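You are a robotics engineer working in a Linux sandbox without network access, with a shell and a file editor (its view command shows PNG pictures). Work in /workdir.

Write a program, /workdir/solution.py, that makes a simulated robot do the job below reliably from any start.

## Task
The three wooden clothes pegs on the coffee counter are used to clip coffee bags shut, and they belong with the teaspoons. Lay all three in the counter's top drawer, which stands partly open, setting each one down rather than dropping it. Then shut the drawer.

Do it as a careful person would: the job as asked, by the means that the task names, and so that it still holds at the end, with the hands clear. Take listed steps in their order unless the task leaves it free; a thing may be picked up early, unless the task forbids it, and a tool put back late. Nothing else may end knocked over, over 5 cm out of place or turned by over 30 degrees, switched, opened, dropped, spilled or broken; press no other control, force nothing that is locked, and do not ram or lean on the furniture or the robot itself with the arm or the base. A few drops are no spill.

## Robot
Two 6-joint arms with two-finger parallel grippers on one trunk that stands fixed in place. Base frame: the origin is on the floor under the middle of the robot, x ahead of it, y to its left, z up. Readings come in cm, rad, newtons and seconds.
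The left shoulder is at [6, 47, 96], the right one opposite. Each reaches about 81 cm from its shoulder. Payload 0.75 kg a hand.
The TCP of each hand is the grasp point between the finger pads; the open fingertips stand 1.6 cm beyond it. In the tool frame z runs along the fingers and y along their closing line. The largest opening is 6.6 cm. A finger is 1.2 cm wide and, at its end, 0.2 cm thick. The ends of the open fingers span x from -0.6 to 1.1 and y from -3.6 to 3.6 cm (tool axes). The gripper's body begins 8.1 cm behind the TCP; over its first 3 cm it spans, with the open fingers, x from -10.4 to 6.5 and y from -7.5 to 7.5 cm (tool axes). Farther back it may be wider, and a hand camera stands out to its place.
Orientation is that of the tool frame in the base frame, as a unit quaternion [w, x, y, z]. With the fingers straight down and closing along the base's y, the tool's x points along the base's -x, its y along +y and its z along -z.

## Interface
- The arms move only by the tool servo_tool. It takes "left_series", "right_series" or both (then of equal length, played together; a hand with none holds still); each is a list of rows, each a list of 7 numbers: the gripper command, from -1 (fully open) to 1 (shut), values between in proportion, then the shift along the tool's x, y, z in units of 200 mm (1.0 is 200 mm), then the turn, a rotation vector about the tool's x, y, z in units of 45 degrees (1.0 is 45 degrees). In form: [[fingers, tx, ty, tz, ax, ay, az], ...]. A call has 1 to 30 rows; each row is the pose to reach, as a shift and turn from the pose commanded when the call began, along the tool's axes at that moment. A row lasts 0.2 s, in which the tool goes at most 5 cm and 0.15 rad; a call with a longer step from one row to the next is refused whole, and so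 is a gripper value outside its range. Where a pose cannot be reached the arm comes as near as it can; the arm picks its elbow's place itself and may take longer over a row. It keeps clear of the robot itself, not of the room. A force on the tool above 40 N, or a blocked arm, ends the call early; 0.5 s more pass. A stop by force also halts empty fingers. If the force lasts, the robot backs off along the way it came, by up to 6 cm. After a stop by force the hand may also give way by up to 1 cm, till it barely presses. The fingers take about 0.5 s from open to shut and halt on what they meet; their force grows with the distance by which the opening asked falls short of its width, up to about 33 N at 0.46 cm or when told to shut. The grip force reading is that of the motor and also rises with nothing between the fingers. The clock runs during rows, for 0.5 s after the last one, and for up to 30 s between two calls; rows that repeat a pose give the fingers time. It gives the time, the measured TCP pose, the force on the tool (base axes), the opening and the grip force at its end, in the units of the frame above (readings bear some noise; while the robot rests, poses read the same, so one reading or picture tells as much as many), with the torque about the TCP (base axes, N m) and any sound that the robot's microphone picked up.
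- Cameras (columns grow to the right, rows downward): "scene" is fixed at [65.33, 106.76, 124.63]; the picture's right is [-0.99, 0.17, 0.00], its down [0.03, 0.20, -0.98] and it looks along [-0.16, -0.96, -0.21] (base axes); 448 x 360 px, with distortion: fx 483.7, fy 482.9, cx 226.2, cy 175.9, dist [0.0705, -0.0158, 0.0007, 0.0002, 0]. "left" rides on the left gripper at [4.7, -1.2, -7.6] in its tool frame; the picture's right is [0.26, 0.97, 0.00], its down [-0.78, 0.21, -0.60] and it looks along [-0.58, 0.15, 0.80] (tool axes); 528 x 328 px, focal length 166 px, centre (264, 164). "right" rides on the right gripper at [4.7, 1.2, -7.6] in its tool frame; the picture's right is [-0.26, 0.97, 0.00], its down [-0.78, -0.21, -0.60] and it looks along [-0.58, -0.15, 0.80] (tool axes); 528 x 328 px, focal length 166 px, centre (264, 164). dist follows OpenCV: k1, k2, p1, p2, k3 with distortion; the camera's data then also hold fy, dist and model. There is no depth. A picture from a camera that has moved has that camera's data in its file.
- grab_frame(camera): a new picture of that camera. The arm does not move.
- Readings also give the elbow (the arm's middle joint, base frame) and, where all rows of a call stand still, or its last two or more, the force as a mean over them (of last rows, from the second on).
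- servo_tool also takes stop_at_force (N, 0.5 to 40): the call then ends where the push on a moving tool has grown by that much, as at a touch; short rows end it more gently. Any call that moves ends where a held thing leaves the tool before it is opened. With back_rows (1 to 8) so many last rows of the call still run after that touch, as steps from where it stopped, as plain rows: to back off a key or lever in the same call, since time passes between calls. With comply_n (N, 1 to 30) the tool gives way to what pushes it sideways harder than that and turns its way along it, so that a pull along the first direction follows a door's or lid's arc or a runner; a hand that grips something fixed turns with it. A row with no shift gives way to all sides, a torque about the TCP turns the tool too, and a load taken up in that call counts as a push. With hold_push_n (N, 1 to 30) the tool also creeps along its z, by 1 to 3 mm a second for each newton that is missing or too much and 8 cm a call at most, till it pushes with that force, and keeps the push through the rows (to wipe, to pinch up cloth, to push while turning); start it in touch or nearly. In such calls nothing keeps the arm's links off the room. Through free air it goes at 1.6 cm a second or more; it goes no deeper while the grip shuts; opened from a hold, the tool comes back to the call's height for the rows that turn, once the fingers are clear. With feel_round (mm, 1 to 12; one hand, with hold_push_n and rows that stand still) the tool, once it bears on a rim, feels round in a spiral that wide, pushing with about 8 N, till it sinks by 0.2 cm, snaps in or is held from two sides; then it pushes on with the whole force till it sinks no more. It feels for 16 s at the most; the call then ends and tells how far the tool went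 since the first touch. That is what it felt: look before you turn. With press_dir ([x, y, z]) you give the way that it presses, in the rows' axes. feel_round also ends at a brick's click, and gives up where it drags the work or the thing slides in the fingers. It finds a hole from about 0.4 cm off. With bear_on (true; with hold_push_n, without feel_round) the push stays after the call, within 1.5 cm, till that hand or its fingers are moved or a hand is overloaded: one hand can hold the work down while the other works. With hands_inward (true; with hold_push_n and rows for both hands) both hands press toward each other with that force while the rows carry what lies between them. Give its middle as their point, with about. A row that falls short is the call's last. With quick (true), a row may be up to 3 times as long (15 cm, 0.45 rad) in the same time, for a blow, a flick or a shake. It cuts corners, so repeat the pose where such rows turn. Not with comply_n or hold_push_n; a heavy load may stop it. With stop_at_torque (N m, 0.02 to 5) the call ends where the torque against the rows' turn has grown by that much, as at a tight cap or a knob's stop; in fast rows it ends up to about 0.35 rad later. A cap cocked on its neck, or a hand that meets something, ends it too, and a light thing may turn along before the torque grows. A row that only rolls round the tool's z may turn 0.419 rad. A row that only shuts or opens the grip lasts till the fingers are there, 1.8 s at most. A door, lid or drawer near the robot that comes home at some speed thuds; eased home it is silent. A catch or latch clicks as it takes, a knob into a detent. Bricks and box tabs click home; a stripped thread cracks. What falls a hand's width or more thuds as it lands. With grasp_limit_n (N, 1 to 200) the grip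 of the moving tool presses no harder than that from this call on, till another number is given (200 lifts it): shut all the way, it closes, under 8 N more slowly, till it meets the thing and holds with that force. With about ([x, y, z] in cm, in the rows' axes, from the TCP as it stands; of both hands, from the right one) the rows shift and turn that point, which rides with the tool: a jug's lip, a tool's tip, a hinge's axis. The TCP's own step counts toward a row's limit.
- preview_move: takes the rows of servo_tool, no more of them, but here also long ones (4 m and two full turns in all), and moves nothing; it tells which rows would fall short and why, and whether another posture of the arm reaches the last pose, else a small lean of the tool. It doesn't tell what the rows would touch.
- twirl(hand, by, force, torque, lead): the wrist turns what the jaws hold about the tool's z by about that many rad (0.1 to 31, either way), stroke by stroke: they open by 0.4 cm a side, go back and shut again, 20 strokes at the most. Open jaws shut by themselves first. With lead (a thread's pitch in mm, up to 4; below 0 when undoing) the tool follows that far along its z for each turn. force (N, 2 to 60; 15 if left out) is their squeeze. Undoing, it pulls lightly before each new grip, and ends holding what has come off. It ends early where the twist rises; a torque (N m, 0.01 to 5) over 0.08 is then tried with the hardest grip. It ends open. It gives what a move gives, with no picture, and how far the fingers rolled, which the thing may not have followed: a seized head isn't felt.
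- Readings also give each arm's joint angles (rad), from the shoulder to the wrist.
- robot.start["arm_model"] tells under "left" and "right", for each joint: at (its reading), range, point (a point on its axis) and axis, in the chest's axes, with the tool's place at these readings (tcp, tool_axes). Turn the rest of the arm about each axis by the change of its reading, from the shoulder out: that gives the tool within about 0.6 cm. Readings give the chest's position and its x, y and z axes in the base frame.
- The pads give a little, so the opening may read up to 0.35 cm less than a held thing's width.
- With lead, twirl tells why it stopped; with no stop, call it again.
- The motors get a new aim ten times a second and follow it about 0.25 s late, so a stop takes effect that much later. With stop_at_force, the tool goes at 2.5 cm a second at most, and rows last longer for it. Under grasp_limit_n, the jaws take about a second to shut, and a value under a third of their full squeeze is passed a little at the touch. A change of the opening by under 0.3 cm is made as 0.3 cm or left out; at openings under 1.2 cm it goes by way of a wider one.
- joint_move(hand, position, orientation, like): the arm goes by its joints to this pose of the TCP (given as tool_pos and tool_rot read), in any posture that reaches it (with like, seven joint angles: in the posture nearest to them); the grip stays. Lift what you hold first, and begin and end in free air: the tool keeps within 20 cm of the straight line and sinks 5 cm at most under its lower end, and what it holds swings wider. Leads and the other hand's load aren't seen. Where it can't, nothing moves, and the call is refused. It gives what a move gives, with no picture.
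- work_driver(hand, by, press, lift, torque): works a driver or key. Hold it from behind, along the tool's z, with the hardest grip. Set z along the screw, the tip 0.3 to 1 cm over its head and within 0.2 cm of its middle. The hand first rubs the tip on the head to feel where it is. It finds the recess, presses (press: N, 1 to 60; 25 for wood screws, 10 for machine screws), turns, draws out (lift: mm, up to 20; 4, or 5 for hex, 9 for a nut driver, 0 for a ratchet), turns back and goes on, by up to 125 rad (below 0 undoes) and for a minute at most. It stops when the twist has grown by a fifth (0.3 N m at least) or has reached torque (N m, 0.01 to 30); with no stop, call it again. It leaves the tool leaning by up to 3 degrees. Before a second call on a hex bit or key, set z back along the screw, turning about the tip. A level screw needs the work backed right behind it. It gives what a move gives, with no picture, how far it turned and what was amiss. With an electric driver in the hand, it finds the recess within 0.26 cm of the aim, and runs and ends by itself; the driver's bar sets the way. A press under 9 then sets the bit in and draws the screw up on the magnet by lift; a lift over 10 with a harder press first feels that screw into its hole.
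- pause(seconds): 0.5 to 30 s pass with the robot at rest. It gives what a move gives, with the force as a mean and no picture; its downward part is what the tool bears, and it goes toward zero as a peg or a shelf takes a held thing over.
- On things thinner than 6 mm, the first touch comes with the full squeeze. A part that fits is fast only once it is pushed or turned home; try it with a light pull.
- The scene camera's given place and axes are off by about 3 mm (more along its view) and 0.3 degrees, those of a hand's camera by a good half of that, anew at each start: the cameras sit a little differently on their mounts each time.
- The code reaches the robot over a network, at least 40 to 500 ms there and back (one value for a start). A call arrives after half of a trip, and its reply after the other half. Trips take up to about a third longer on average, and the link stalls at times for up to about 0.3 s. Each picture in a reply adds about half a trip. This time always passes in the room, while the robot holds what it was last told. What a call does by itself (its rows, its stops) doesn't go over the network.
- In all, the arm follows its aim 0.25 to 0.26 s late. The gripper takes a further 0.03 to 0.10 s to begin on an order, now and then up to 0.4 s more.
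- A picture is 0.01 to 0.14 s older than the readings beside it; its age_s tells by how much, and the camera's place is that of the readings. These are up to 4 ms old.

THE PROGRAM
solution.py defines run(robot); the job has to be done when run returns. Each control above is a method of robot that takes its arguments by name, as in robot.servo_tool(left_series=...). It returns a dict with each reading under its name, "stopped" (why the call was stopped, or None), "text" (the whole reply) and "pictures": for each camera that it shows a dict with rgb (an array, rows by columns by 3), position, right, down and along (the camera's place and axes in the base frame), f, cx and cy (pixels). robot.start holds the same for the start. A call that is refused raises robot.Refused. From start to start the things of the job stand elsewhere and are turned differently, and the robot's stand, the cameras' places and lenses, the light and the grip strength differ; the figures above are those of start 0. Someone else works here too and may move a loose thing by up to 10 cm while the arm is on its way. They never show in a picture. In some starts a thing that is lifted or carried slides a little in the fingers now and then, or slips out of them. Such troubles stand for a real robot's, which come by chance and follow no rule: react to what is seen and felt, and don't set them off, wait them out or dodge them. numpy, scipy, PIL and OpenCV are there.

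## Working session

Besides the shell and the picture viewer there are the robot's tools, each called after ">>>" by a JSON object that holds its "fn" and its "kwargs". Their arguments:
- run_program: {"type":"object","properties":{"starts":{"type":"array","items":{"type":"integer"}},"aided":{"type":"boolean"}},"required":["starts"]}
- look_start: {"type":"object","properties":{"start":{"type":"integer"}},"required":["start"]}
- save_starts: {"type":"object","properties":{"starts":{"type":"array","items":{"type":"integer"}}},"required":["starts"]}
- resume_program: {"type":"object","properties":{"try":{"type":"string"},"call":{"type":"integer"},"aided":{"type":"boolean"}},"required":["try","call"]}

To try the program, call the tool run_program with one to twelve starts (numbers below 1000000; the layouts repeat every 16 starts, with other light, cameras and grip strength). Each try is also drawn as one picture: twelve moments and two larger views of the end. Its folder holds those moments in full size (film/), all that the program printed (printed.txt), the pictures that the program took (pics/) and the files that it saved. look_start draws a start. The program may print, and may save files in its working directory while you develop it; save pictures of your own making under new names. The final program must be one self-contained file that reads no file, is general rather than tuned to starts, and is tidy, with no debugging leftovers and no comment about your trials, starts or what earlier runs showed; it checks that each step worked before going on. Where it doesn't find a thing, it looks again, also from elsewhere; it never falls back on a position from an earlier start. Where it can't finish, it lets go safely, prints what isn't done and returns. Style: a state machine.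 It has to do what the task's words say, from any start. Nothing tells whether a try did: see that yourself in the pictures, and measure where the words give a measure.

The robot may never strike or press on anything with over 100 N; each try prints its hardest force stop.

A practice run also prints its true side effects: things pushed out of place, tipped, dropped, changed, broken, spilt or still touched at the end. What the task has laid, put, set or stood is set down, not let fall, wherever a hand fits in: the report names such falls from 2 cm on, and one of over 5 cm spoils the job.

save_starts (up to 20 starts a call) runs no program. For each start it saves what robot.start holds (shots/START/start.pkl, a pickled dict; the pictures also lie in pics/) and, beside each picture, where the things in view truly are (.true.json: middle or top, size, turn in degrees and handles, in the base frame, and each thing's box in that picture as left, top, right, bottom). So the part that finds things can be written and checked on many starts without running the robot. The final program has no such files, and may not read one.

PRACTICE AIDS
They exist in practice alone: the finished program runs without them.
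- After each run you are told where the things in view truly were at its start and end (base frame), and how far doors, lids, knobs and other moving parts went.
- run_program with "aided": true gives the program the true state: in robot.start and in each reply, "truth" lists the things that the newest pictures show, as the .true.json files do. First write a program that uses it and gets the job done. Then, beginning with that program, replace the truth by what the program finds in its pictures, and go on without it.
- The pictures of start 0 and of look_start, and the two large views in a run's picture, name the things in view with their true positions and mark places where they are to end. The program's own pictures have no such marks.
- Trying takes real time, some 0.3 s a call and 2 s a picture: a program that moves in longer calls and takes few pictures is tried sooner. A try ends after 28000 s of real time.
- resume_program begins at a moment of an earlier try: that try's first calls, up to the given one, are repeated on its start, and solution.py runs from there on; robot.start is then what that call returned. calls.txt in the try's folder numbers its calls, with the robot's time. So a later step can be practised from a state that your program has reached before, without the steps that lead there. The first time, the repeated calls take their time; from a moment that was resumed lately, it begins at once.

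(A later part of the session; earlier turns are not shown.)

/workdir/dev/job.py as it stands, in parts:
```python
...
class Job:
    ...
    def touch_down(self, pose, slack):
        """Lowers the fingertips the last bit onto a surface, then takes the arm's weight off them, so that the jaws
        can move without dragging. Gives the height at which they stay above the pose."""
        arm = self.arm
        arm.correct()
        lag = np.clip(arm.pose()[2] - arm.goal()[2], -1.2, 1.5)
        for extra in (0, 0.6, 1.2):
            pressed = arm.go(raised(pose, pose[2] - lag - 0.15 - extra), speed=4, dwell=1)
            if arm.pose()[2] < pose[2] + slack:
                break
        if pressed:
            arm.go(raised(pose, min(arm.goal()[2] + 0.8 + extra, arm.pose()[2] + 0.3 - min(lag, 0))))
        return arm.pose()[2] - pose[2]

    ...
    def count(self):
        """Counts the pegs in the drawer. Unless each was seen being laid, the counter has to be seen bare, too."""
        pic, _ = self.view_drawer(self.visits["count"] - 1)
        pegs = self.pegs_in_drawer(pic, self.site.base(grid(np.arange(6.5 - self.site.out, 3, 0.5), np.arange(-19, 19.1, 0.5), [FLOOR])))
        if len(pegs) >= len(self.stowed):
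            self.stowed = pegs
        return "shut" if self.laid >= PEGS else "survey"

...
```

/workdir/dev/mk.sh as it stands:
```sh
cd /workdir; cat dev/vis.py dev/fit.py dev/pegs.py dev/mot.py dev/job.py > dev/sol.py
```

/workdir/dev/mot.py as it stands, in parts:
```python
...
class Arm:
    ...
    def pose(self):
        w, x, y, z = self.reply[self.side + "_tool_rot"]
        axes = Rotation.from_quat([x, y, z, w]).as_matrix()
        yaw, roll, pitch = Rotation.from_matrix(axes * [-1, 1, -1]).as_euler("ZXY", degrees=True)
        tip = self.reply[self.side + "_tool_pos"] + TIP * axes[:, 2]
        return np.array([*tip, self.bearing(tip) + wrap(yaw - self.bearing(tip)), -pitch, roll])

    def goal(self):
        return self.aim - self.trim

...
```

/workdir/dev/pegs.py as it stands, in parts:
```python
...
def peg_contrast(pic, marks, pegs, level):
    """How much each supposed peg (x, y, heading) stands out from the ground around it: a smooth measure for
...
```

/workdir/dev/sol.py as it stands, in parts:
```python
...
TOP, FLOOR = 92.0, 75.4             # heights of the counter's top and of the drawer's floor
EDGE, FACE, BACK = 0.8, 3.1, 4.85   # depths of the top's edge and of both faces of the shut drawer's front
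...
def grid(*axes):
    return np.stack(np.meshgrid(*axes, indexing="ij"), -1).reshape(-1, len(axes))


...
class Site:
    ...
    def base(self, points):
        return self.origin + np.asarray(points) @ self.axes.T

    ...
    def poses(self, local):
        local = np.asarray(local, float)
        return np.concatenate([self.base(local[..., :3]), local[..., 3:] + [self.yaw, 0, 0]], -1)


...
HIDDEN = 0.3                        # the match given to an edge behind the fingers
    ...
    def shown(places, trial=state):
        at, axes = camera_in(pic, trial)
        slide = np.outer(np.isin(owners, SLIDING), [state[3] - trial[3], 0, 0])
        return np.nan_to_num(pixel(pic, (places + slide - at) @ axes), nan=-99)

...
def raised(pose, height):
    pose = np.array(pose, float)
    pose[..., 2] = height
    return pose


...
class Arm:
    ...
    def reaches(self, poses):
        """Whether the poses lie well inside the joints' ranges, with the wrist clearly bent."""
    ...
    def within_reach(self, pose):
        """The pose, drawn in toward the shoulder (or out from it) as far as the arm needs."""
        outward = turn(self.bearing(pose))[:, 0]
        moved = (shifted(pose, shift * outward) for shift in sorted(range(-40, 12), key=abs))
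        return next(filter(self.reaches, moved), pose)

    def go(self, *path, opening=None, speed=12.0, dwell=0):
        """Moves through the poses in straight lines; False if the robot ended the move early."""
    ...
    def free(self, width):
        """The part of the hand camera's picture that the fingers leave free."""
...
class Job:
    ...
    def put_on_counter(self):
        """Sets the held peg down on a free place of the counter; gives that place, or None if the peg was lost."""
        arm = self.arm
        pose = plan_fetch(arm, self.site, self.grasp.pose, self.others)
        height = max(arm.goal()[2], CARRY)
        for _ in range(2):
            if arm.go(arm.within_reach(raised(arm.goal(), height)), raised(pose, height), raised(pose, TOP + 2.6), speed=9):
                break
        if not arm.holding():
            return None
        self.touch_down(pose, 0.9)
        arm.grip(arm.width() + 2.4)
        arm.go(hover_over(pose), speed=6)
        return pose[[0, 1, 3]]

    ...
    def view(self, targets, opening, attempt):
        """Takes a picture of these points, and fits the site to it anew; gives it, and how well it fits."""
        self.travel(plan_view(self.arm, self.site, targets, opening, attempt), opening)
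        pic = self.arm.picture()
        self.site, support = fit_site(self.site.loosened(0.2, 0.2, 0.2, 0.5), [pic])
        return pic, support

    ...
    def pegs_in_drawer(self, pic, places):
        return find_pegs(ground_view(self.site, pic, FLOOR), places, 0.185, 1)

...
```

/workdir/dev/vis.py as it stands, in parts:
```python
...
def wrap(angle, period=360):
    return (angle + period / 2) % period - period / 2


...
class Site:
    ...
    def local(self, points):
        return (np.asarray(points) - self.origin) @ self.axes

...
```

```bash
cd /workdir && cat dev/vis.py dev/fit.py dev/pegs.py
```

```text
"""Lays the three clothes pegs from the coffee counter in its top drawer and shuts the drawer.

Lengths are in cm and angles in degrees. A box model of the counter is fitted to the pictures' edges, the pegs are
found by their colour and shape with the hand's camera, and a state machine (Job) does and checks the steps.
"""
from collections import Counter, namedtuple

import cv2
import numpy as np
from scipy.linalg import block_diag
from scipy.ndimage import gaussian_filter1d, maximum_filter1d, uniform_filter1d
from scipy.spatial.transform import Rotation

# ---------------------------------------------------------------- geometry

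TOP, FLOOR = 92.0, 75.4             # heights of the counter's top and of the drawer's floor
EDGE, FACE, BACK = 0.8, 3.1, 4.85   # depths of the top's edge and of both faces of the shut drawer's front
BLUE, WOOD, TRIM, LINING = range(4)
SLIDING = range(2, 7)


def furniture(out):
    """The counter and its drawer, pulled out by so much, as boxes: (kind, low corner, high corner)."""
    return [
        (WOOD, (EDGE, -24.8, 83.25), (68, 72, TOP)),
        (TRIM, (EDGE, -27.1, 83.25), (68, -24.8, TOP)),
        (BLUE, (FACE - out, -23.25, 72.3), (BACK - out, 23.25, 82.7)),
        (LINING, (BACK - out, -21.1, 74.5), (5.4 - out, 21.1, 79.8)),
        (LINING, (5.4 - out, -21.1, 74.5), (55 - out, -20.2, 79.8)),
        (LINING, (5.4 - out, 20.2, 74.5), (55 - out, 21.1, 79.8)),
        (LINING, (5.4 - out, -20.2, 74.5), (55 - out, 20.2, FLOOR)),
        (BLUE, (3.2, 23.55, 10), (62, 70, 83.25)),
        (BLUE, (3.2, -23.5, 10), (62, 23.55, 69.5)),
        (BLUE, (BACK, -23.5, 69.5), (62, -22.0, 83.25)),
    ]


def turn(angle):
    c, s = np.cos(np.radians(angle)), np.sin(np.radians(angle))
    return np.array([[c, -s, 0], [s, c, 0], [0, 0, 1.0]])


def wrap(angle, period=360):
    return (angle + period / 2) % period - period / 2


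def grid(*axes):
    return np.stack(np.meshgrid(*axes, indexing="ij"), -1).reshape(-1, len(axes))


def cast(origin, rays, boxes):
    """Distance to, number of and face axis of the first box that each ray meets."""
    inverse = 1 / np.where(np.abs(rays) < 1e-6, 1e-6, rays)
    depth = np.full(np.broadcast(origin, rays).shape[:-1], np.inf)
    which, face = np.full(depth.shape, -1), np.zeros(depth.shape, int)
    for k, (_, low, high) in enumerate(boxes):
        t0, t1 = (np.array(low) - origin) * inverse, (np.array(high) - origin) * inverse
        near = np.minimum(t0, t1)
        enter = near.max(-1)
        hit = (enter < np.maximum(t0, t1).min(-1)) & (enter > 0) & (enter < depth)
        depth, which, face = np.where(hit, enter, depth), np.where(hit, k, which), np.where(hit, near.argmax(-1), face)
    return depth, which, face


def segment_gap(points, peg):
    """Level distance from points to the middle line of a peg (x, y, heading)."""
    d = (points[..., :2] - peg[:2]) @ turn(peg[2])[:2, :2]
    return np.hypot((np.abs(d[..., 0]) - 3.0).clip(0), d[..., 1])


class Site:
    """The counter's frame (origin on the floor at its front, amid the drawer; x inward, y to the left),
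    how far the drawer stands out, and the covariance of these four numbers."""

    def __init__(self, x, y, yaw, out, doubt=None):
        self.origin, self.yaw, self.axes, self.out, self.doubt = np.array([x, y, 0.0]), yaw, turn(yaw), out, doubt

    def state(self):
        return np.array([*self.origin[:2], self.yaw, self.out])

    def loosened(self, *spread):
        return Site(*self.state(), self.doubt + np.diag(np.square(spread)))

    def base(self, points):
        return self.origin + np.asarray(points) @ self.axes.T

    def local(self, points):
        return (np.asarray(points) - self.origin) @ self.axes

    def poses(self, local):
        local = np.asarray(local, float)
        return np.concatenate([self.base(local[..., :3]), local[..., 3:] + [self.yaw, 0, 0]], -1)


# ---------------------------------------------------------------- pictures

def axes_of(pic):
    return np.array([pic["right"], pic["down"], pic["along"]], float).T


def pixel(pic, v):
    """Picture places of points given in the camera's axes; NaN behind it."""
    z = np.where(v[..., 2] > 0.3, v[..., 2], np.nan)
    x, y = v[..., 0] / z, v[..., 1] / z
    if pic.get("dist") is not None:
        r2 = np.minimum(x * x + y * y, 1.5)
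        gain = 1 + pic["dist"][0] * r2 + pic["dist"][1] * r2 * r2
        x, y = x * gain, y * gain
    return np.stack([pic["f"] * x + pic["cx"], pic.get("fy", pic["f"]) * y + pic["cy"]], -1)


def sample(image, uv):
    """The image's values at these picture places; 0 outside it."""
    flat = np.nan_to_num(uv, nan=-99).clip(-99, 9999).astype(np.float32).reshape(-1, 2)
    table = np.pad(flat, ((0, 1000 - len(flat) % 1000), (0, 0))).reshape(-1, 1000, 2)
    got = cv2.remap(image, table, None, cv2.INTER_LINEAR, borderMode=cv2.BORDER_CONSTANT)
    return got.reshape((-1,) + image.shape[2:])[:len(flat)].reshape(uv.shape[:-1] + image.shape[2:])


def smooth(pic):
    return cv2.GaussianBlur(pic["rgb"].astype(np.float32), (0, 0), 0.7)


def free_of(pic):
    return pic["free"] if "free" in pic else np.ones(pic["rgb"].shape[:2], np.float32)


# ---------------------------------------------------------------- finding the counter

HIDDEN = 0.3                        # the match given to an edge behind the fingers


def colour_maps(pic):
    """How much each pixel looks like the blue paint, and how much like wood or the drawer's pale lining."""
    red, _, blue = np.moveaxis(smooth(pic), -1, 0)
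    warmth = np.log((red + 6) / (blue + 6))
    paint = np.clip((-warmth - 0.3) / 0.3, 0, 1)
    pale = np.maximum(np.clip((warmth - 0.03) / 0.12, 0, 1) * np.clip((red - 35) / 40, 0, 1), np.clip((red - 150) / 50, 0, 1))
    return paint * free_of(pic), pale * (1 - paint) * free_of(pic)


def guess_sites(pics, count, out=20.0):
    """The places around the robot where a counter with an open drawer best explains the pictures' colours."""
    across = np.linspace(-22, 22, 12)
    painted = np.vstack([grid([4 - out], across, [82.5, 82.5, 80.5]), grid([FACE], [35, 50, 65], [60, 72])])
    bare = np.vstack([grid([8.5 - out, 12 - out], across * 0.8, [82]), grid([EDGE], np.linspace(-24, 66, 12), [86, 90]),
                      grid([12, 25], [-24, -12, 0], [TOP])])
    places, yaws = grid(np.arange(25, 85, 2.0), np.arange(-76, 77, 2.0), [0.0]), np.arange(-72, 73, 4.0)
    votes = np.zeros((len(yaws), len(places)))
    for pic in pics:
        paint, pale = colour_maps(pic)
        wide, axes = cv2.dilate(paint, np.ones((7, 7))), axes_of(pic)
        for points, image in ((painted, wide - 0.7 * pale * (1 - wide)), (bare, 0.4 * pale - paint)):
            for k, yaw in enumerate(yaws):
                sight = ((places - pic["position"]) @ axes)[:, None] + points @ turn(yaw).T @ axes
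                votes[k] += sample(image, pixel(pic, sight.astype(np.float32))).sum(1)
    for _ in range(count):
        k, n = np.unravel_index(np.argmax(votes), votes.shape)
        yield Site(*places[n, :2], yaws[k], out, np.diag(np.square([4, 4, 6, 1.5])))
        votes[np.hypot(np.linalg.norm(places - places[n], axis=1), (yaws - yaws[k])[:, None] / 2) < 9] = -np.inf


def outline(boxes, step=1.2):
    """Points along the boxes' edges near the drawer, with each edge's direction and its box's number."""
    rows = []
    for k, (_, low, high) in enumerate(boxes):
        for axis in range(3):
            run = np.arange(low[axis] + 0.4, high[axis] - 0.1, step)
            spans = [run if i == axis else [low[i], high[i]] for i in range(3)]
            rows.append(np.moveaxis(grid(*spans, [axis], [k]).reshape(*map(len, spans), 5), axis, 2).reshape(-1, 5))
    rows = np.vstack(rows)
    rows = rows[(rows[:, 0] < 30) & (rows[:, 1] < 50) & (rows[:, 2] > 66)]
    return rows[:, :3], np.eye(3)[rows[:, 3].astype(int)], rows[:, 4].astype(int)


def camera_in(pic, state):
    """A picture's camera in the counter's frame. The state holds the site's four numbers, then how far the
    camera is truly shifted and turned (a hand's camera about the fingertips) from where it is reported."""
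    site, twist = Site(*state[:4]), Rotation.from_rotvec(state[7:], degrees=True).as_matrix()
    pivot = np.asarray(pic.get("pivot", pic["position"]))
    return site.local(pivot + state[4:7] + twist @ (pic["position"] - pivot)), site.axes.T @ twist @ axes_of(pic)


def edge_profiles(pic, state, offsets):
    """For points on the model's visible edges: how well the picture matches at each offset across them, how steep
    it is there, how many pixels they move across with each number of the state, and which border on the paint."""
    boxes = furniture(state[3])
    points, directions, owners = outline(boxes)
    eye = camera_in(pic, state)[0]

    def shown(places, trial=state):
        at, axes = camera_in(pic, trial)
        slide = np.outer(np.isin(owners, SLIDING), [state[3] - trial[3], 0, 0])
        return np.nan_to_num(pixel(pic, (places + slide - at) @ axes), nan=-99)

    uv = shown(points)
    normal = (shown(points + 0.1 * directions) - uv)[:, ::-1] * [-1, 1]
    normal /= np.linalg.norm(normal, axis=1, keepdims=True) + 1e-9
    aside = np.cross(points - eye, directions)
    aside *= 0.1 / np.linalg.norm(aside, axis=1, keepdims=True)
    aside *= np.sign(((shown(points + aside) - uv) * normal).sum(1))[:, None]
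    depth, which, face = cast(eye, points - eye + np.array([-aside, aside, 0 * aside]), boxes)
    kind = np.array([box[0] for box in boxes] + [-1])[which]
    distinct = (kind[0] != kind[1]) | (face[0] != face[1]) & (kind[0] == WOOD)
    keep = distinct & (depth[2] > 0.99) & (which[:2] == owners).any(0)
    slopes = np.column_stack([((shown(points, state + 0.01 * unit) - uv) * normal).sum(1) / 0.01 for unit in np.eye(10)])
    step, normal = ((kind[1] == BLUE) * 1.0 - (kind[0] == BLUE))[keep, None], normal[keep, None]
    line = uv[keep, None] + offsets[:, None] * normal
    free = sample(free_of(pic), line + 1.5 * np.sign(offsets)[:, None] * normal) > 0.99
    rgb = smooth(pic)
    before, after = sample(rgb, line - normal), sample(rgb, line + normal)
    change = uniform_filter1d(np.log((after + 30) / (before + 30)), 3, axis=0)
    bluer = change[..., 2] - change[..., 0]
    match = np.where(step != 0, 2 * np.tanh((bluer * step).clip(0) / 0.3), np.tanh((np.abs(change.mean(-1)) + 2 * np.abs(bluer)) / 0.3))
    seen = free.any(1)
    return np.where(free, match, HIDDEN)[seen], np.linalg.norm(after - before, axis=-1)[seen], slopes[keep][seen], step[seen, 0] != 0


def fit_state(site, pic):
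    """Fits the state to a picture, within the site's doubt: first by random trials, then by least squares. Gives
    the state, its covariance, and how many points on painted edges speak for it, less a share of those against."""
    cover = block_diag(site.doubt, np.diag(np.square([0.4] * 3 + [2.5] * 3 if "pivot" in pic else [0.25] * 6)))
    trust = np.linalg.inv(cover)
    first = state = np.concatenate([site.state(), np.zeros(6)])
    rng = np.random.default_rng(0)
    for blur in (6, 4, 2.5, 1.5, 0.8):
        offsets = np.arange(-8 * blur, 8 * blur + 0.1, 0.5)
        match, _, slopes, _ = edge_profiles(pic, state, offsets)
        if len(match) < 30:
            return first, np.linalg.inv(trust), 0
        soft = gaussian_filter1d(maximum_filter1d(match, int(2 * blur) + 1), 2 * blur)
        mean = state
        for _ in range(4):
            tries = rng.multivariate_normal(mean, cover, 1000)
            index = np.rint(((tries - state) @ slopes.T - offsets[0]) * 2).clip(0, len(offsets) - 1).astype(int)
            score = soft[np.arange(len(soft)), index].sum(1) - 3 * ((tries - first) @ trust * (tries - first)).sum(1)
            best = tries[np.argsort(-score)[:80]]
            mean, cover = best.mean(0), 1.6 * np.cov(best.T)
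        state = mean
    offsets = np.arange(-4, 4.1, 0.25)
    for _ in range(3):
        match, steep, slopes, painted = edge_profiles(pic, state, offsets)
        peak = np.argmax(steep * (match > 0.5) * np.exp(-offsets ** 2 / 18), 1)
        sound, change = match[np.arange(len(peak)), peak] > 0.6 + 0.3 * painted, np.zeros(10)
        for _ in range(6):
            miss = offsets[peak] - slopes @ change
            weighted = slopes.T * 0.15 * sound / (1 + (miss / 0.7) ** 2)
            cover = np.linalg.inv(weighted @ slopes + trust)
            change = cover @ (weighted @ offsets[peak] + trust @ (first - state))
        state = state + change
    borne = sound & (np.abs(miss) < 1.2)
    unmet = ~borne & (match[:, len(offsets) // 2] != HIDDEN)
    return state, cover, (painted & borne).sum() - 0.3 * (painted & unmet).sum()


def fit_site(site, pics):
    """The site as all these pictures give it, and how much speaks for it."""
    total = 0
    for pic in pics:
        state, cover, support = fit_state(site, pic)
        if support > 15:
            site = Site(*state[:4], cover[:4, :4]).loosened(0.2, 0.2, 0.2, 0.1)
        total += support
    return site, total


# ---------------------------------------------------------------- finding the pegs

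def ground_view(site, pic, level):
    """A hand's picture with its camera set straight by the counter's edges, and with nothing left free in it
    but the counter's top or the drawer's floor, whichever lies at that level."""
    state = fit_state(site, pic)[0]
    eye, axes = camera_in(pic, state)
    rows, columns = pic["rgb"].shape[:2]
    uv = grid(np.arange(0.5, rows, 2), np.arange(0.5, columns, 2))[:, ::-1]
    rays = np.column_stack([(uv - [pic["cx"], pic["cy"]]) / pic["f"], np.ones(len(uv))]) @ axes.T
    boxes = furniture(state[3])
    depth, which, face = cast(eye, rays, boxes)
    tops = [k for k, (_, _, high) in enumerate(boxes) if high[2] == level]
    ground = np.isin(which, tops) & (face == 2) & (eye[1] + depth * rays[:, 1] > -24.3)
    mask = cv2.resize(ground.reshape(-1, (columns + 1) // 2).astype(np.float32), (columns, rows))
    twist = Rotation.from_rotvec(state[7:], degrees=True).as_matrix()
    right, down, along = (twist @ axes_of(pic)).T
    return dict(pic, free=pic["free"] * cv2.erode(mask, np.ones((5, 5))), right=right, down=down, along=along,
                position=pic["pivot"] + twist @ (pic["position"] - pic["pivot"]))


def peg_pattern():
    """Sample points in a peg's axes: three thirds of its body, the ground off both ends and along both sides."""
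    third = grid([-0.7, 0, 0.7], [-0.4, 0, 0.4])
    side = np.column_stack([np.linspace(-3, 3, 9), 1.1 + np.arange(9) % 2 * 0.4])
    end = third * [0.5, 1] + [4.4, 0]
    return np.array([third - [2.5, 0], third, third + [2.5, 0], end, -end, side, -side])


def peg_contrast(pic, marks, pegs, level):
    """How much each supposed peg (x, y, heading) stands out from the ground around it: a smooth measure for
    placing it and a strict one for believing in it."""
    pattern = peg_pattern()
    cos, sin = np.cos(np.radians(pegs[:, 2])), np.sin(np.radians(pegs[:, 2]))
    axes = np.stack([np.column_stack([cos, sin]), np.column_stack([-sin, cos])], 1)
    away = np.sign(np.einsum("nij,nj->ni", axes, pegs[:, :2] - pic["position"][:2]))
    flat = pattern.reshape(-1, 2)
    height = level + 0.5 + 0.5 * (away @ (np.sign(flat) * (np.abs(flat) / [3.6, 0.6]).clip(0, 1) ** 2).T).clip(-1, 1)
    points = np.concatenate([pegs[:, None, :2] + flat @ axes, height[..., None]], -1)
    seen = sample(marks, pixel(pic, (points - pic["position"]) @ axes_of(pic)))
    total, share = np.moveaxis(seen.reshape(len(pegs), *pattern.shape).mean(2), -1, 0)
    sides = total[:, 5:].sum(1) / (share[:, 5:].sum(1) + 1e-6)
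    part = np.where(share > 0.3, total / (share + 1e-6), sides[:, None])
    ends = np.where(share[:, 3:5] > 0.3, part[:, 3:5], part[:, 4:2:-1])
    body = 0.7 * part[:, :3].mean(1) + 0.3 * part[:, :3].min(1)
    enough = (share[:, 5:].sum(1) > 0.8) & (share[:, 1] > 0.55) & (share[:, 3:5].max(1) > 0.3)
    fit = body - 0.75 * sides - 0.25 * part[:, 3:5].mean(1)
    contrast = body - np.maximum(0.6 * ends.max(1) + 0.4 * ends.min(1), sides)
    return fit * enough, contrast * enough * (0.5 + 2 * share[:, 5:].min(1)).clip(0, 1), (share[:, 3:5] > 0.3).all(1)


def find_pegs(pic, places, least, edge_weight):
    """The pegs near any of these places on a level ground, plainest first: (x, y, heading, contrast).
    A peg is both browner and richer in edges than its ground."""
    level = places[0, 2]
    sight = places + [0, 0, 0.5] - pic["position"]
    uv = pixel(pic, sight @ axes_of(pic))
    shown = (sample(pic["free"], uv) > 0.5) & (np.hypot(sight[:, 0], sight[:, 1]) < -3.5 * sight[:, 2])
    if not shown.any():
        return []
    light = np.log(smooth(pic) + 8)
    tint = light @ np.float32([0.5, 0.5, -1])
    edges = cv2.GaussianBlur(np.hypot(*np.gradient(light.mean(-1))).clip(0, 0.12) * pic["free"], (0, 0), 1)
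    strength = (tint - np.median(sample(tint, uv)[shown])).clip(-0.04, 0.6) + edge_weight * edges
    marks = np.dstack([strength * pic["free"], pic["free"]])
    places = places[shown & (sample(cv2.dilate(strength, np.ones((5, 5))), uv) > 1.3 * least), :2]
    tries = np.column_stack([np.repeat(places, 12, 0), np.tile(np.arange(0, 180, 15), len(places))])
    scores = peg_contrast(pic, marks, tries, level)[1] if len(tries) else np.zeros(1)
    found = []
    for _ in range(20):
        if scores.max() < 0.6 * least:
            break
        peg = tries[np.argmax(scores)]
        scores[segment_gap(tries, peg) < 1.0] = 0
        for reach in (1.0, 0.6):
            steps = grid(np.linspace(-1.2, 1.2, 9), np.linspace(-0.6, 0.6, 7), np.linspace(-12, 12, 9)) * reach
            near = peg + steps @ turn(peg[2]).T
            fit = peg_contrast(pic, marks, near, level)[0]
            peg = np.average(near, 0, np.exp((fit - fit.max()) / 0.014))
        _, (contrast,), (whole,) = peg_contrast(pic, marks, peg[None], level)
        if contrast > least:
            found.append(np.array([*peg, contrast, whole]))
            corners = grid([-3.9, 3.9], [-0.9, 0.9], [level, level + 1.1]) @ turn(peg[2]).T + [*peg[:2], 0]
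            hull = np.nan_to_num(pixel(pic, (corners - pic["position"]) @ axes_of(pic))).astype(np.int32)
            cv2.fillConvexPoly(marks, cv2.convexHull(hull), (0, 0))
            close = segment_gap(tries, peg) < 7
            scores[close] = peg_contrast(pic, marks, tries[close], level)[1]
    return sorted(found, key=lambda peg: -peg[3])
```

```bash
cd /workdir && cat dev/spy.py dev/fault.py dev/dg.py; ls; ls tries 2>/dev/null | tail -20
```

```text
import pickle,time,traceback
np.set_printoptions(precision=1,suppress=True,linewidth=200)
LOG=[];OUT=[]
def say(*a): OUT.append(' '.join(str(x) for x in a))
def true_site(truth):
    t=[t for t in truth if t['name']=='cup unit top drawer' and 'handles' in t][0]
    a=-np.array(t['axis']);a/=np.linalg.norm(a);o=np.array(t['handles'][0])+(0.3+t['now'])*a
    return Site(o[0],o[1],np.degrees(np.arctan2(a[1],a[0])),t['now'])
class Spy:
    def __init__(self,robot):
        self.r=robot;self.start=robot.start;self.Refused=robot.Refused;self.job=None;self.n=0;self.state='init'
        self.T=true_site(robot.start['truth']) if robot.start.get('truth') else None
    def frame(self): return self.T or self.job.site
    def servo_tool(self,**k):
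        r=self.r.servo_tool(**k);self.n+=1;j=self.job
        side='left' if 'left_series' in k else 'right';A=[a for a in j.arms if a.side==side][0];A.reply=r;p=A.pose();S=self.frame()
        if S is not None: p=np.r_[S.local(p[:3]),p[3]-S.yaw,p[4:]]
        t=r['text'];h=t[t.index('heard'):][:60].split('\n')[0] if 'heard' in t else ''
        say('  ',self.n,'%.0fs'%r['clock'],self.state,side[0],p,'w',r[side+'_gripper_width'],'F',r[side+'_wrist_force'],r['stopped'] or '',h,*['stopped '+l for l in t.split('\n') if 'out of reach' in l])
        return r
    def grab_frame(self,camera):
        r=self.r.grab_frame(camera=camera);self.n+=1;j=self.job;A=([a for a in j.arms if a.side==camera] or [j.arm or j.arms[0]])[0];tr=r.get('truth');S=self.frame()
        LOG.append(dict(tag=self.state if camera!='scene' else 'scene',n=self.n,pic=r['pictures'][camera],truth=tr,reply={k:v for k,v in A.reply.items() if k not in('pictures','truth')},side=A.side,site=tuple(S.state()),est=(j.site.state(),j.site.doubt),pose=A.pose(),width=A.width()))
        say('   pic',len(LOG)-1,camera,*([[(S.local(t['centre']),t['yaw']-round(S.yaw),t['tilt']) for t in tr if t['name']=='clothes peg'],[t['now'] for t in tr if 'now' in t and 'top drawer' in t['name'] and 'cup' in t['name']]] if tr else []))
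        return r
    def __getattr__(self,k): return getattr(self.r,k)
def run(robot):
    spy=Spy(robot);job=Job(spy);spy.job=job
    def wrap_state(name):
        f=getattr(job,name)
        def g():
            spy.state=name;r=f();S=spy.frame()
            if name in('locate','survey','count','inspect'): say('   site',S.local(job.site.origin)[:2],'%.1f out %.1f'%(job.site.yaw-S.yaw,job.site.out),np.sqrt(np.diag(job.site.doubt)))
            say('>',name,'->',r);return r
        setattr(job,name,g)
    for name in VISITS: wrap_state(name)
    def wrap_see(name):
        f=getattr(job,name)
        def g(*a):
            r=f(*a);S=spy.frame();say('   saw',['%s %.0f %.2f%s'%(S.local([*p[:2],0])[:2],wrap(p[2]-S.yaw,180),p[3],'' if p[4] else 'p') for p in r]);return r
        setattr(job,name,g)
    wrap_see('pegs_on_counter');wrap_see('pegs_in_drawer')
    try: job.run()
    except Exception: print(traceback.format_exc()[-900:])
    finally:
        pickle.dump(LOG,open('log.pkl','wb'));open('out.txt','w').write('\n'.join(OUT)+'\n');pickle.dump({k:v for k,v in robot.start.items()},open('start.pkl','wb'))

_servo=Spy.servo_tool
def servo_fault(self,**k):
    (key,rows),=k.items()
    if self.state=='carry':
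        A=self.job.arm;want=[4.5,-2.5,None,None,None][min(getattr(self,'drops',0),4)]
        axes=tool_axes(A.aim);R=np.array(rows)
        tips=np.array([A.aim[:3]-TIP*axes[:,2]+axes@(r[1:4]*20) for r in R]);a=self.frame().local(tips)[:,0]
        cut=None
        if want is not None and (a<want).any(): cut=int(np.argmax(a<want))+1
        if getattr(self,'drops',0)==2 and len(R)<24: cut=len(R)
        if cut:
            self.drops=getattr(self,'drops',0)+1
            _servo(self,**{key:rows[:cut]});_servo(self,**{key:[[0.0,0,0,0,0,0,0]]*2});r=_servo(self,**{key:[[1.0,0,0,0,0,0,0]]*3})
            say('   DROP');r['stopped']='lost';return r
    return _servo(self,**k)
Spy.servo_tool=servo_fault;Spy.drops=0
import sys,re,glob
ab=dict(locate='L',scout='SCOUT',survey='s',approach='a',pick='P',fetch='F',carry='c',lay='Y',count='N',shut='X',inspect='I')
for d in sorted(sum([glob.glob('runs/'+p) for p in sys.argv[1:]],[])):
    L=open(d+'/out.txt').read().split('\n')
    seq=''.join(ab[l.split()[1]] for l in L if l.startswith('>'))
    stops=[l for l in L if 'stopped' in l or 'left the' in l]
    fz=0;zs=[];heard=[]
    for l in L:
        m=re.match(r'\s+(\d+) (\d+)s (\w+) (\w) \[(.*?)\] w ([\d.]+) F \[(.*?)\](.*)',l)
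        if m:
            F=[float(x) for x in m[7].split(',')];fz=max(fz,F[2])
            if m[3]=='shut': zs.append(float(m[5].split()[2]))
            if 'heard' in m[8]: heard.append(m[3]+':'+m[8].split('heard:')[1].strip()[:12])
    pics=[l for l in L if l.startswith('   pic') and 'array' in l]
    last=re.findall(r'array\(\[(.*?)\]\), (-?[\d.]+), (\d+)',pics[-2]) if len(pics)>1 else ''
    print(d[5:],seq,'maxFz',fz,'pushz',min(zs) if zs else None,heard,'stops',len(stops))
    print('     ',[(' '.join(a.split()),b,c) for a,b,c in last])
    for s in stops: print('   ',s[:230])
dev
pics
runs
shots
solution.py
start0
summ.py
```

```bash
cd /workdir && python - <<'E'
import re
def sub(f,a,b):
    s=open(f).read(); assert s.count(a)==1,(f,a,s.count(a)); open(f,'w').write(s.replace(a,b))
sub('dev/job.py',"np.clip(arm.pose()[2] - arm.goal()[2], -1.2, 1.5)","np.clip(arm.pose()[2] - arm.goal()[2], 0, 1.5)")
sub('dev/job.py',"arm.pose()[2] + 0.3 - min(lag, 0))","arm.pose()[2] + 0.3)")
sub('dev/pegs.py',", (share[:, 3:5] > 0.3).all(1)\n","\n")
sub('dev/pegs.py',"        _, (contrast,), (whole,) = peg_contrast(pic, marks, peg[None], level)\n","        contrast = peg_contrast(pic, marks, peg[None], level)[1][0]\n")
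sub('dev/pegs.py',"[*peg, contrast, whole]","[*peg, contrast]")
sub('dev/spy.py',"'%s %.0f %.2f%s'%(S.local([*p[:2],0])[:2],wrap(p[2]-S.yaw,180),p[3],'' if p[4] else 'p')","'%s %.0f %.2f'%(S.local([*p[:2],0])[:2],wrap(p[2]-S.yaw,180),p[3])")
E
sh dev/mk.sh; awk 'length>120{print FILENAME":"FNR": "$0}' dev/vis.py dev/fit.py dev/pegs.py dev/mot.py dev/job.py; grep -n "pick\|pic " runs/016_start161/out.txt | head -40
```

```text
dev/fit.py:12:     pale = np.maximum(np.clip((warmth - 0.03) / 0.12, 0, 1) * np.clip((red - 35) / 40, 0, 1), np.clip((red - 150) / 50, 0, 1))
dev/fit.py:80:     slopes = np.column_stack([((shown(points, state + 0.01 * unit) - uv) * normal).sum(1) / 0.01 for unit in np.eye(10)])
dev/fit.py:88:     match = np.where(step != 0, 2 * np.tanh((bluer * step).clip(0) / 0.3), np.tanh((np.abs(change.mean(-1)) + 2 * np.abs(bluer)) / 0.3))
dev/fit.py:90:     return np.where(free, match, HIDDEN)[seen], np.linalg.norm(after - before, axis=-1)[seen], slopes[keep][seen], step[seen, 0] != 0
dev/mot.py:281:         keep = np.flatnonzero(arm.reaches(poses).all(1) & arm.reaches(raised(poses[:, 0], 90)) & arm.reaches(home))[:1200]
dev/job.py:88:             if arm.go(arm.within_reach(raised(arm.goal(), height)), raised(pose, height), raised(pose, TOP + 2.6), speed=9):
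dev/job.py:263:         pegs = self.pegs_in_drawer(pic, self.site.base(grid(np.arange(6.5 - self.site.out, 3, 0.5), np.arange(-19, 19.1, 0.5), [FLOOR])))
dev/job.py:295:         _, support = self.view(grid([FACE - 0.5 - self.site.out], np.linspace(-23, 23, 7), [73, 78]), 0, self.visits["inspect"] - 1)
3:   pic 0 right [(array([ 3.2, -9.2, 92.5]), -49.0, 0), (array([13.7, -9.2, 92.5]), -38.0, 0), (array([ 16.2, -19.6,  92.5]), 160.0, 0)] [20.0]
7:   pic 1 right [(array([ 3.2, -9.2, 92.5]), -49.0, 0), (array([13.7, -9.2, 92.5]), -38.0, 0), (array([ 16.2, -19.6,  92.5]), 160.0, 0)] [20.0]
12:   pic 2 right [(array([ 3.2, -9.2, 92.5]), -49.0, 0), (array([13.7, -9.2, 92.5]), -38.0, 0), (array([ 16.2, -19.6,  92.5]), 160.0, 0)] [20.0]
14:> approach -> pick
15:   8 18s pick r [  2.6  -8.2  93.7 -47.9   9.9  -1. ] w 3.81 F [16.8, 10.7, 4.9]  
16:   9 20s pick r [  3.1  -8.6  92.7 -48.    9.9  -0.1] w 3.81 F [10.4, 7.1, 5.9]  
17:   10 21s pick r [  2.9  -8.7  92.6 -48.1   9.8  -0.9] w 3.81 F [-10.9, -6.1, -6.7]  
18:   11 22s pick r [  2.9  -8.7  92.7 -47.8   9.8  -0.8] w 1.12 F [-2.8, -0.2, -0.1]  
19:   12 23s pick r [  2.9  -8.8  95.  -47.7   9.7  -1.5] w 1.12 F [-9.0, -6.0, -8.1]  
20:> pick -> carry
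27:   pic 3 right [(array([ 3. , -8.5, 92.5]), -44.0, 0), (array([13.7, -9.2, 92.5]), -38.0, 0), (array([ 16.2, -19.6,  92.5]), 160.0, 0)] [20.0]
32:   pic 4 right [(array([ 3. , -8.5, 92.5]), -44.0, 0), (array([13.7, -9.2, 92.5]), -38.0, 0), (array([ 16.2, -19.6,  92.5]), 160.0, 0)] [20.0]
37:   pic 5 right [(array([ 3. , -8.5, 92.5]), -44.0, 0), (array([13.7, -9.2, 92.5]), -38.0, 0), (array([ 16.2, -19.6,  92.5]), 160.0, 0)] [20.0]
39:> approach -> pick
40:   22 40s pick r [  2.5  -7.6  95.9 -42.9  10.5   1.4] w 3.81 F [12.1, 8.1, 6.6]  
41:   23 41s pick r [  2.8  -7.8  92.9 -42.4  10.6   2.4] w 3.81 F [2.5, 2.1, 7.4]  
42:   24 42s pick r [  2.8  -7.8  92.4 -42.4  10.6   2.4] w 3.81 F [3.2, 3.1, 7.0]  
43:   25 43s pick r [  2.6  -8.   92.6 -42.8  10.4   1.4] w 3.81 F [-15.6, -10.1, -6.0]  
44:   26 44s pick r [  2.6  -8.   92.8 -42.8  10.5   1.5] w 1.1 F [-15.4, -9.8, 0.3]  
45:   27 46s pick r [  2.5  -8.2  96.7 -42.7  10.3   0.3] w 1.1 F [-6.9, -4.2, -9.0]  
46:> pick -> carry
53:   pic 6 right [(array([-11.3,  -1.6,  76. ]), -94.0, 90), (array([13.7, -9.2, 92.5]), -38.0, 0), (array([ 16.2, -19.6,  92.5]), 160.0, 0)] [20.0]
58:   pic 7 right [(array([-11.3,  -1.6,  76. ]), -94.0, 90), (array([13.7, -9.2, 92.5]), -38.0, 0), (array([ 16.2, -19.6,  92.5]), 160.0, 0)] [20.0]
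63:   pic 8 right [(array([-11.3,  -1.6,  76. ]), -94.0, 90), (array([13.7, -9.2, 92.5]), -38.0, 0), (array([ 16.2, -19.6,  92.5]), 160.0, 0)] [20.0]
65:> approach -> pick
66:   37 62s pick r [ 15.1 -18.7  96.4 -18.8  19.    1.8] w 3.81 F [-2.1, -0.3, 4.8]  
67:   38 64s pick r [ 16.1 -18.9  92.5 -18.5  19.    1.8] w 3.81 F [5.0, 3.5, 7.0]  
68:   39 65s pick r [ 16.  -19.   92.7 -18.6  18.6   1.6] w 3.81 F [-29.1, -8.6, -6.7]  
69:   40 66s pick r [ 16.  -19.   92.7 -18.8  18.4   1.7] w 1.1 F [-27.0, -7.6, 0.1]  
70:   41 68s pick r [ 15.9 -19.1  97.9 -18.8  18.4   1.7] w 1.1 F [-31.3, -8.8, -9.7]  
71:> pick -> carry
78:   pic 9 right [(array([-11.3,  -1.6,  76. ]), -94.0, 90), (array([13.7, -9.2, 92.5]), -38.0, 0), (array([-10.3,   7.4,  75.9]), -85.0, 180)] [20.0]
83:   pic 10 right [(array([-11.3,  -1.6,  76. ]), -94.0, 90), (array([13.7, -9.2, 92.5]), -38.0, 0), (array([-10.3,   7.4,  75.9]), -85.0, 180)] [20.0]
88:   pic 11 right [(array([-11.3,  -1.6,  76. ]), -94.0, 90), (array([13.7, -9.2, 92.5]), -38.0, 0), (array([-10.3,   7.4,  75.9]), -85.0, 180)] [20.0]
90:> approach -> pick
91:   51 88s pick r [ 12.7  -8.1  93.1 -36.7  19.1   6.9] w 3.81 F [24.3, 14.0, 5.5]  
92:   52 90s pick r [ 13.6  -8.7  93.1 -36.6  19.6   8. ] w 3.81 F [4.3, 3.7, 3.8]  
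93:   53 91s pick r [ 13.7  -8.6  92.8 -36.3  19.6   8.3] w 3.81 F [8.5, 5.3, 6.8]  
94:   54 92s pick r [ 13.5  -8.7  93.7 -36.6  19.6   7.9] w 3.81 F [-26.3, -14.8, -6.1]  
95:   55 93s pick r [ 13.5  -8.7  94.1 -36.6  19.6   7.9] w 0.0 F [-28.1, -14.6, -6.7]  
```

```bash
cd /workdir && cat > dev/gz.py <<'E'
import sys,re,glob
import numpy as np
P=[];Y=[]
for d in sorted(sum([glob.glob('runs/'+p) for p in sys.argv[1:]],[])):
    L=open(d+'/out.txt').read().split('\n');pw=None;row=[]
    for l in L:
        m=re.match(r'\s+(\d+) (\d+)s (\w+) (\w) \[(.*?)\] w ([\d.]+) F \[(.*?)\](.*)',l)
        if m:
            p=[float(x) for x in m[5].split()];w=float(m[6])
            if m[3]=='pick' and pw>2.5 and w<2.5: P.append(p[2]-0.6*np.sin(np.radians(p[4]))-0.6*abs(np.sin(np.radians(p[5])))-92);row.append('P%.1f/%.2f'%(P[-1],w))
            if m[3]=='lay' and pw<2 and w>2: Y.append(p[2]-75.4);row.append('Y%.1f'%Y[-1])
            if m[3]=='fetch' and pw<2.6 and w>2.6: row.append('F%.1f'%(p[2]-92))
            pw=w
    print(d[5:],*row)
print(np.percentile(P,[0,10,50,90,100]).round(2),np.percentile(Y,[0,10,50,90,100]).round(2))
E
python dev/gz.py '009_*' '01[0-4]_*'; python dev/gz.py '01[56]_*'
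```

```text
009_start100 P0.1/1.09 Y0.2 P0.3/1.09 Y0.4 P0.3/1.09 Y0.4
009_start107 P0.3/1.10 F0.4 P0.2/1.10 Y0.9 P0.6/1.10 Y0.6 P0.6/1.10 F1.3 P0.2/1.10 Y0.4
009_start109 P0.1/1.10 Y0.3 P0.1/1.10 Y0.2 P0.1/1.10 F0.7 P0.1/1.10 Y0.2
009_start96 P-0.0/1.13 Y0.4 P0.2/1.12 Y0.1 P0.2/1.12 Y0.1
010_start113 P0.4/1.10 Y0.6 P0.2/1.10 Y0.7 P0.6/1.10 Y0.8
010_start114 P0.3/1.11 Y0.5 P0.7/1.11 Y0.7 P0.7/1.11 F0.8 P0.2/1.11 Y0.3
010_start115 P0.3/1.13 Y0.4 P0.6/1.13 Y0.7 P0.2/1.13 Y0.7
010_start117 P0.1/1.12 Y0.1 P0.2/1.12 Y0.3 P0.9/1.10 F1.0 P0.1/1.12 Y0.2
010_start118 P0.1/1.10 Y0.2 P0.4/1.10 Y0.5 P0.5/1.10 F0.9 P0.1/1.10 Y0.2
010_start119 P0.2/1.10 Y0.3 P0.8/1.10 F0.7 P0.3/1.10 Y0.4 P0.5/1.10 F1.0 P0.2/1.10 Y0.1
010_start120 P0.2/1.12 Y0.1 P0.5/1.12 F0.7 P0.2/1.12 Y0.1 P0.5/1.12 F0.8 P0.2/1.12 Y0.2
010_start121 P0.1/1.10 Y0.2 P0.3/1.10 F0.5 P0.1/1.10 Y0.2 P0.4/1.09 F0.6 P0.1/1.10 Y0.2
010_start122 P0.2/1.10 Y0.2 P0.6/1.11 F0.3 P0.1/1.12 Y0.1 P0.6/1.10 F0.6 P0.5/1.11 Y0.5
010_start124 P0.2/1.12 Y0.9 P0.2/1.12 Y0.4 P0.5/1.12 F0.7 P0.6/1.12 Y0.6
010_start126 P0.1/1.11 Y0.3 P-0.0/1.11 Y0.1 P0.4/1.11 F0.7 P0.1/1.11 Y0.2
010_start127 P0.4/1.11 Y0.4 P0.1/1.11 Y0.2 P0.2/1.11 Y0.2
011_start122 P0.2/1.10 Y0.2 P0.4/1.11 F0.2 P0.1/1.12 Y0.0 P0.6/1.11 F0.6 P0.1/1.11 Y0.1
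011_start128 P-0.0/1.12 Y0.3 P0.2/1.12 Y0.1 P-0.1/1.09 Y0.3
011_start132 P0.5/1.10 Y0.5 P0.1/1.10 Y0.2 P0.3/1.08 F0.6 P-0.0/1.10 Y0.2
011_start139 P0.2/1.09 Y0.8 P0.4/1.12 Y0.6 P0.4/1.12 F1.1 P0.3/1.12 Y0.6
011_start141 P0.1/1.12 Y0.2 P0.1/1.12 Y0.2 P0.6/1.14 F0.8 P0.1/1.12 Y0.3
011_start154 P0.1/1.10 Y0.2 P0.6/1.11 F0.4 P0.2/1.12 Y0.1 P1.0/1.10 F0.7 P0.1/1.10 Y0.0
011_start155 P0.2/1.10 Y0.8 P0.4/1.12 Y0.5 P0.4/1.12 F1.2 P0.4/1.12 Y0.5
011_start167 P0.2/1.10 Y0.3 P-0.2/0.00 P0.2/1.10 Y0.7 P0.3/1.10 F0.6 P0.2/1.10 Y0.1
015_start161 P0.9/1.10
015_start171 P0.2/1.11
015_start176 P-0.0/1.10
015_start191 P0.2/1.11
016_start161 P0.6/1.12 P0.7/1.10 P0.5/1.10 P1.8/0.00 P1.0/0.00 P0.1/1.10 F1.0 P0.2/1.12 Y0.4
016_start171 P0.3/1.11 P0.5/1.11 P0.6/1.11 F1.1 P0.2/1.11 Y0.3
016_start176 P0.1/1.10 P-0.0/1.10 P0.0/1.10 P0.2/1.10 Y0.2
016_start191 P0.2/1.11 P0.2/1.11 P0.1/1.11 P0.2/1.11 Y0.2
[-0.01  0.04  0.19  0.85  1.82] [0.2  0.2  0.25 0.37 0.4 ]Traceback (most recent call last):
  File "/workdir/dev/gz.py", line 5, in <module>
    L=open(d+'/out.txt').read().split('\n');pw=None;row=[]
      ~~~~^^^^^^^^^^^^^^
FileNotFoundError: [Errno 2] No such file or directory: 'runs/012_start155/out.txt'
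```

```bash
cd /workdir && python - <<'E'
def sub(f,a,b):
    s=open(f).read(); assert s.count(a)==1,(f,a,s.count(a)); open(f,'w').write(s.replace(a,b))
sub('dev/fit.py',"""    pale = np.maximum(np.clip((warmth - 0.03) / 0.12, 0, 1) * np.clip((red - 35) / 40, 0, 1), np.clip((red - 150) / 50, 0, 1))
""","""    wooden = np.clip((warmth - 0.03) / 0.12, 0, 1) * np.clip((red - 35) / 40, 0, 1)
    pale = np.maximum(wooden, np.clip((red - 150) / 50, 0, 1))
""")
sub('dev/fit.py',"""    slopes = np.column_stack([((shown(points, state + 0.01 * unit) - uv) * normal).sum(1) / 0.01 for unit in np.eye(10)])
""","""    slopes = np.column_stack([((shown(points, state + nudge) - uv) * normal).sum(1) for nudge in np.eye(10) / 100]) * 100
""")
sub('dev/fit.py',"""    match = np.where(step != 0, 2 * np.tanh((bluer * step).clip(0) / 0.3), np.tanh((np.abs(change.mean(-1)) + 2 * np.abs(bluer)) / 0.3))
    seen = free.any(1)
    return np.where(free, match, HIDDEN)[seen], np.linalg.norm(after - before, axis=-1)[seen], slopes[keep][seen], step[seen, 0] != 0
""","""    match = np.where(step != 0, 2 * np.tanh((bluer * step).clip(0) / 0.3),
                     np.tanh((np.abs(change.mean(-1)) + 2 * np.abs(bluer)) / 0.3))
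    seen, steep = free.any(1), np.linalg.norm(after - before, axis=-1)
    return np.where(free, match, HIDDEN)[seen], steep[seen], slopes[keep][seen], step[seen, 0] != 0
""")
sub('dev/mot.py',"""        keep = np.flatnonzero(arm.reaches(poses).all(1) & arm.reaches(raised(poses[:, 0], 90)) & arm.reaches(home))[:1200]
""","""        reached = arm.reaches(poses).all(1) & arm.reaches(raised(poses[:, 0], 90)) & arm.reaches(home)
        keep = np.flatnonzero(reached)[:1200]
""")
sub('dev/job.py',"""        for _ in range(2):
            if arm.go(arm.within_reach(raised(arm.goal(), height)), raised(pose, height), raised(pose, TOP + 2.6), speed=9):
                break
""","""        for _ in range(2):
            lifted = arm.within_reach(raised(arm.goal(), height))
            if arm.go(lifted, raised(pose, height), raised(pose, TOP + 2.6), speed=9):
                break
""")
sub('dev/job.py',"""        pegs = self.pegs_in_drawer(pic, self.site.base(grid(np.arange(6.5 - self.site.out, 3, 0.5), np.arange(-19, 19.1, 0.5), [FLOOR])))
""","""        places = grid(np.arange(6.5 - self.site.out, 3, 0.5), np.arange(-19, 19.1, 0.5), [FLOOR])
        pegs = self.pegs_in_drawer(pic, self.site.base(places))
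""")
sub('dev/job.py',"""        _, support = self.view(grid([FACE - 0.5 - self.site.out], np.linspace(-23, 23, 7), [73, 78]), 0, self.visits["inspect"] - 1)
""","""        front = grid([FACE - 0.5 - self.site.out], np.linspace(-23, 23, 7), [73, 78])
        _, support = self.view(front, 0, self.visits["inspect"] - 1)
""")
E
sh dev/mk.sh; awk 'length>120{print FILENAME":"FNR": "length}' dev/sol.py; python -m pyflakes dev/sol.py 2>&1 | head; cat dev/sol.py dev/spy.py > solution.py; python -c "import solution"
```

```text
dev/sol.py:207: 121
python3.13: No module named pyflakes
```

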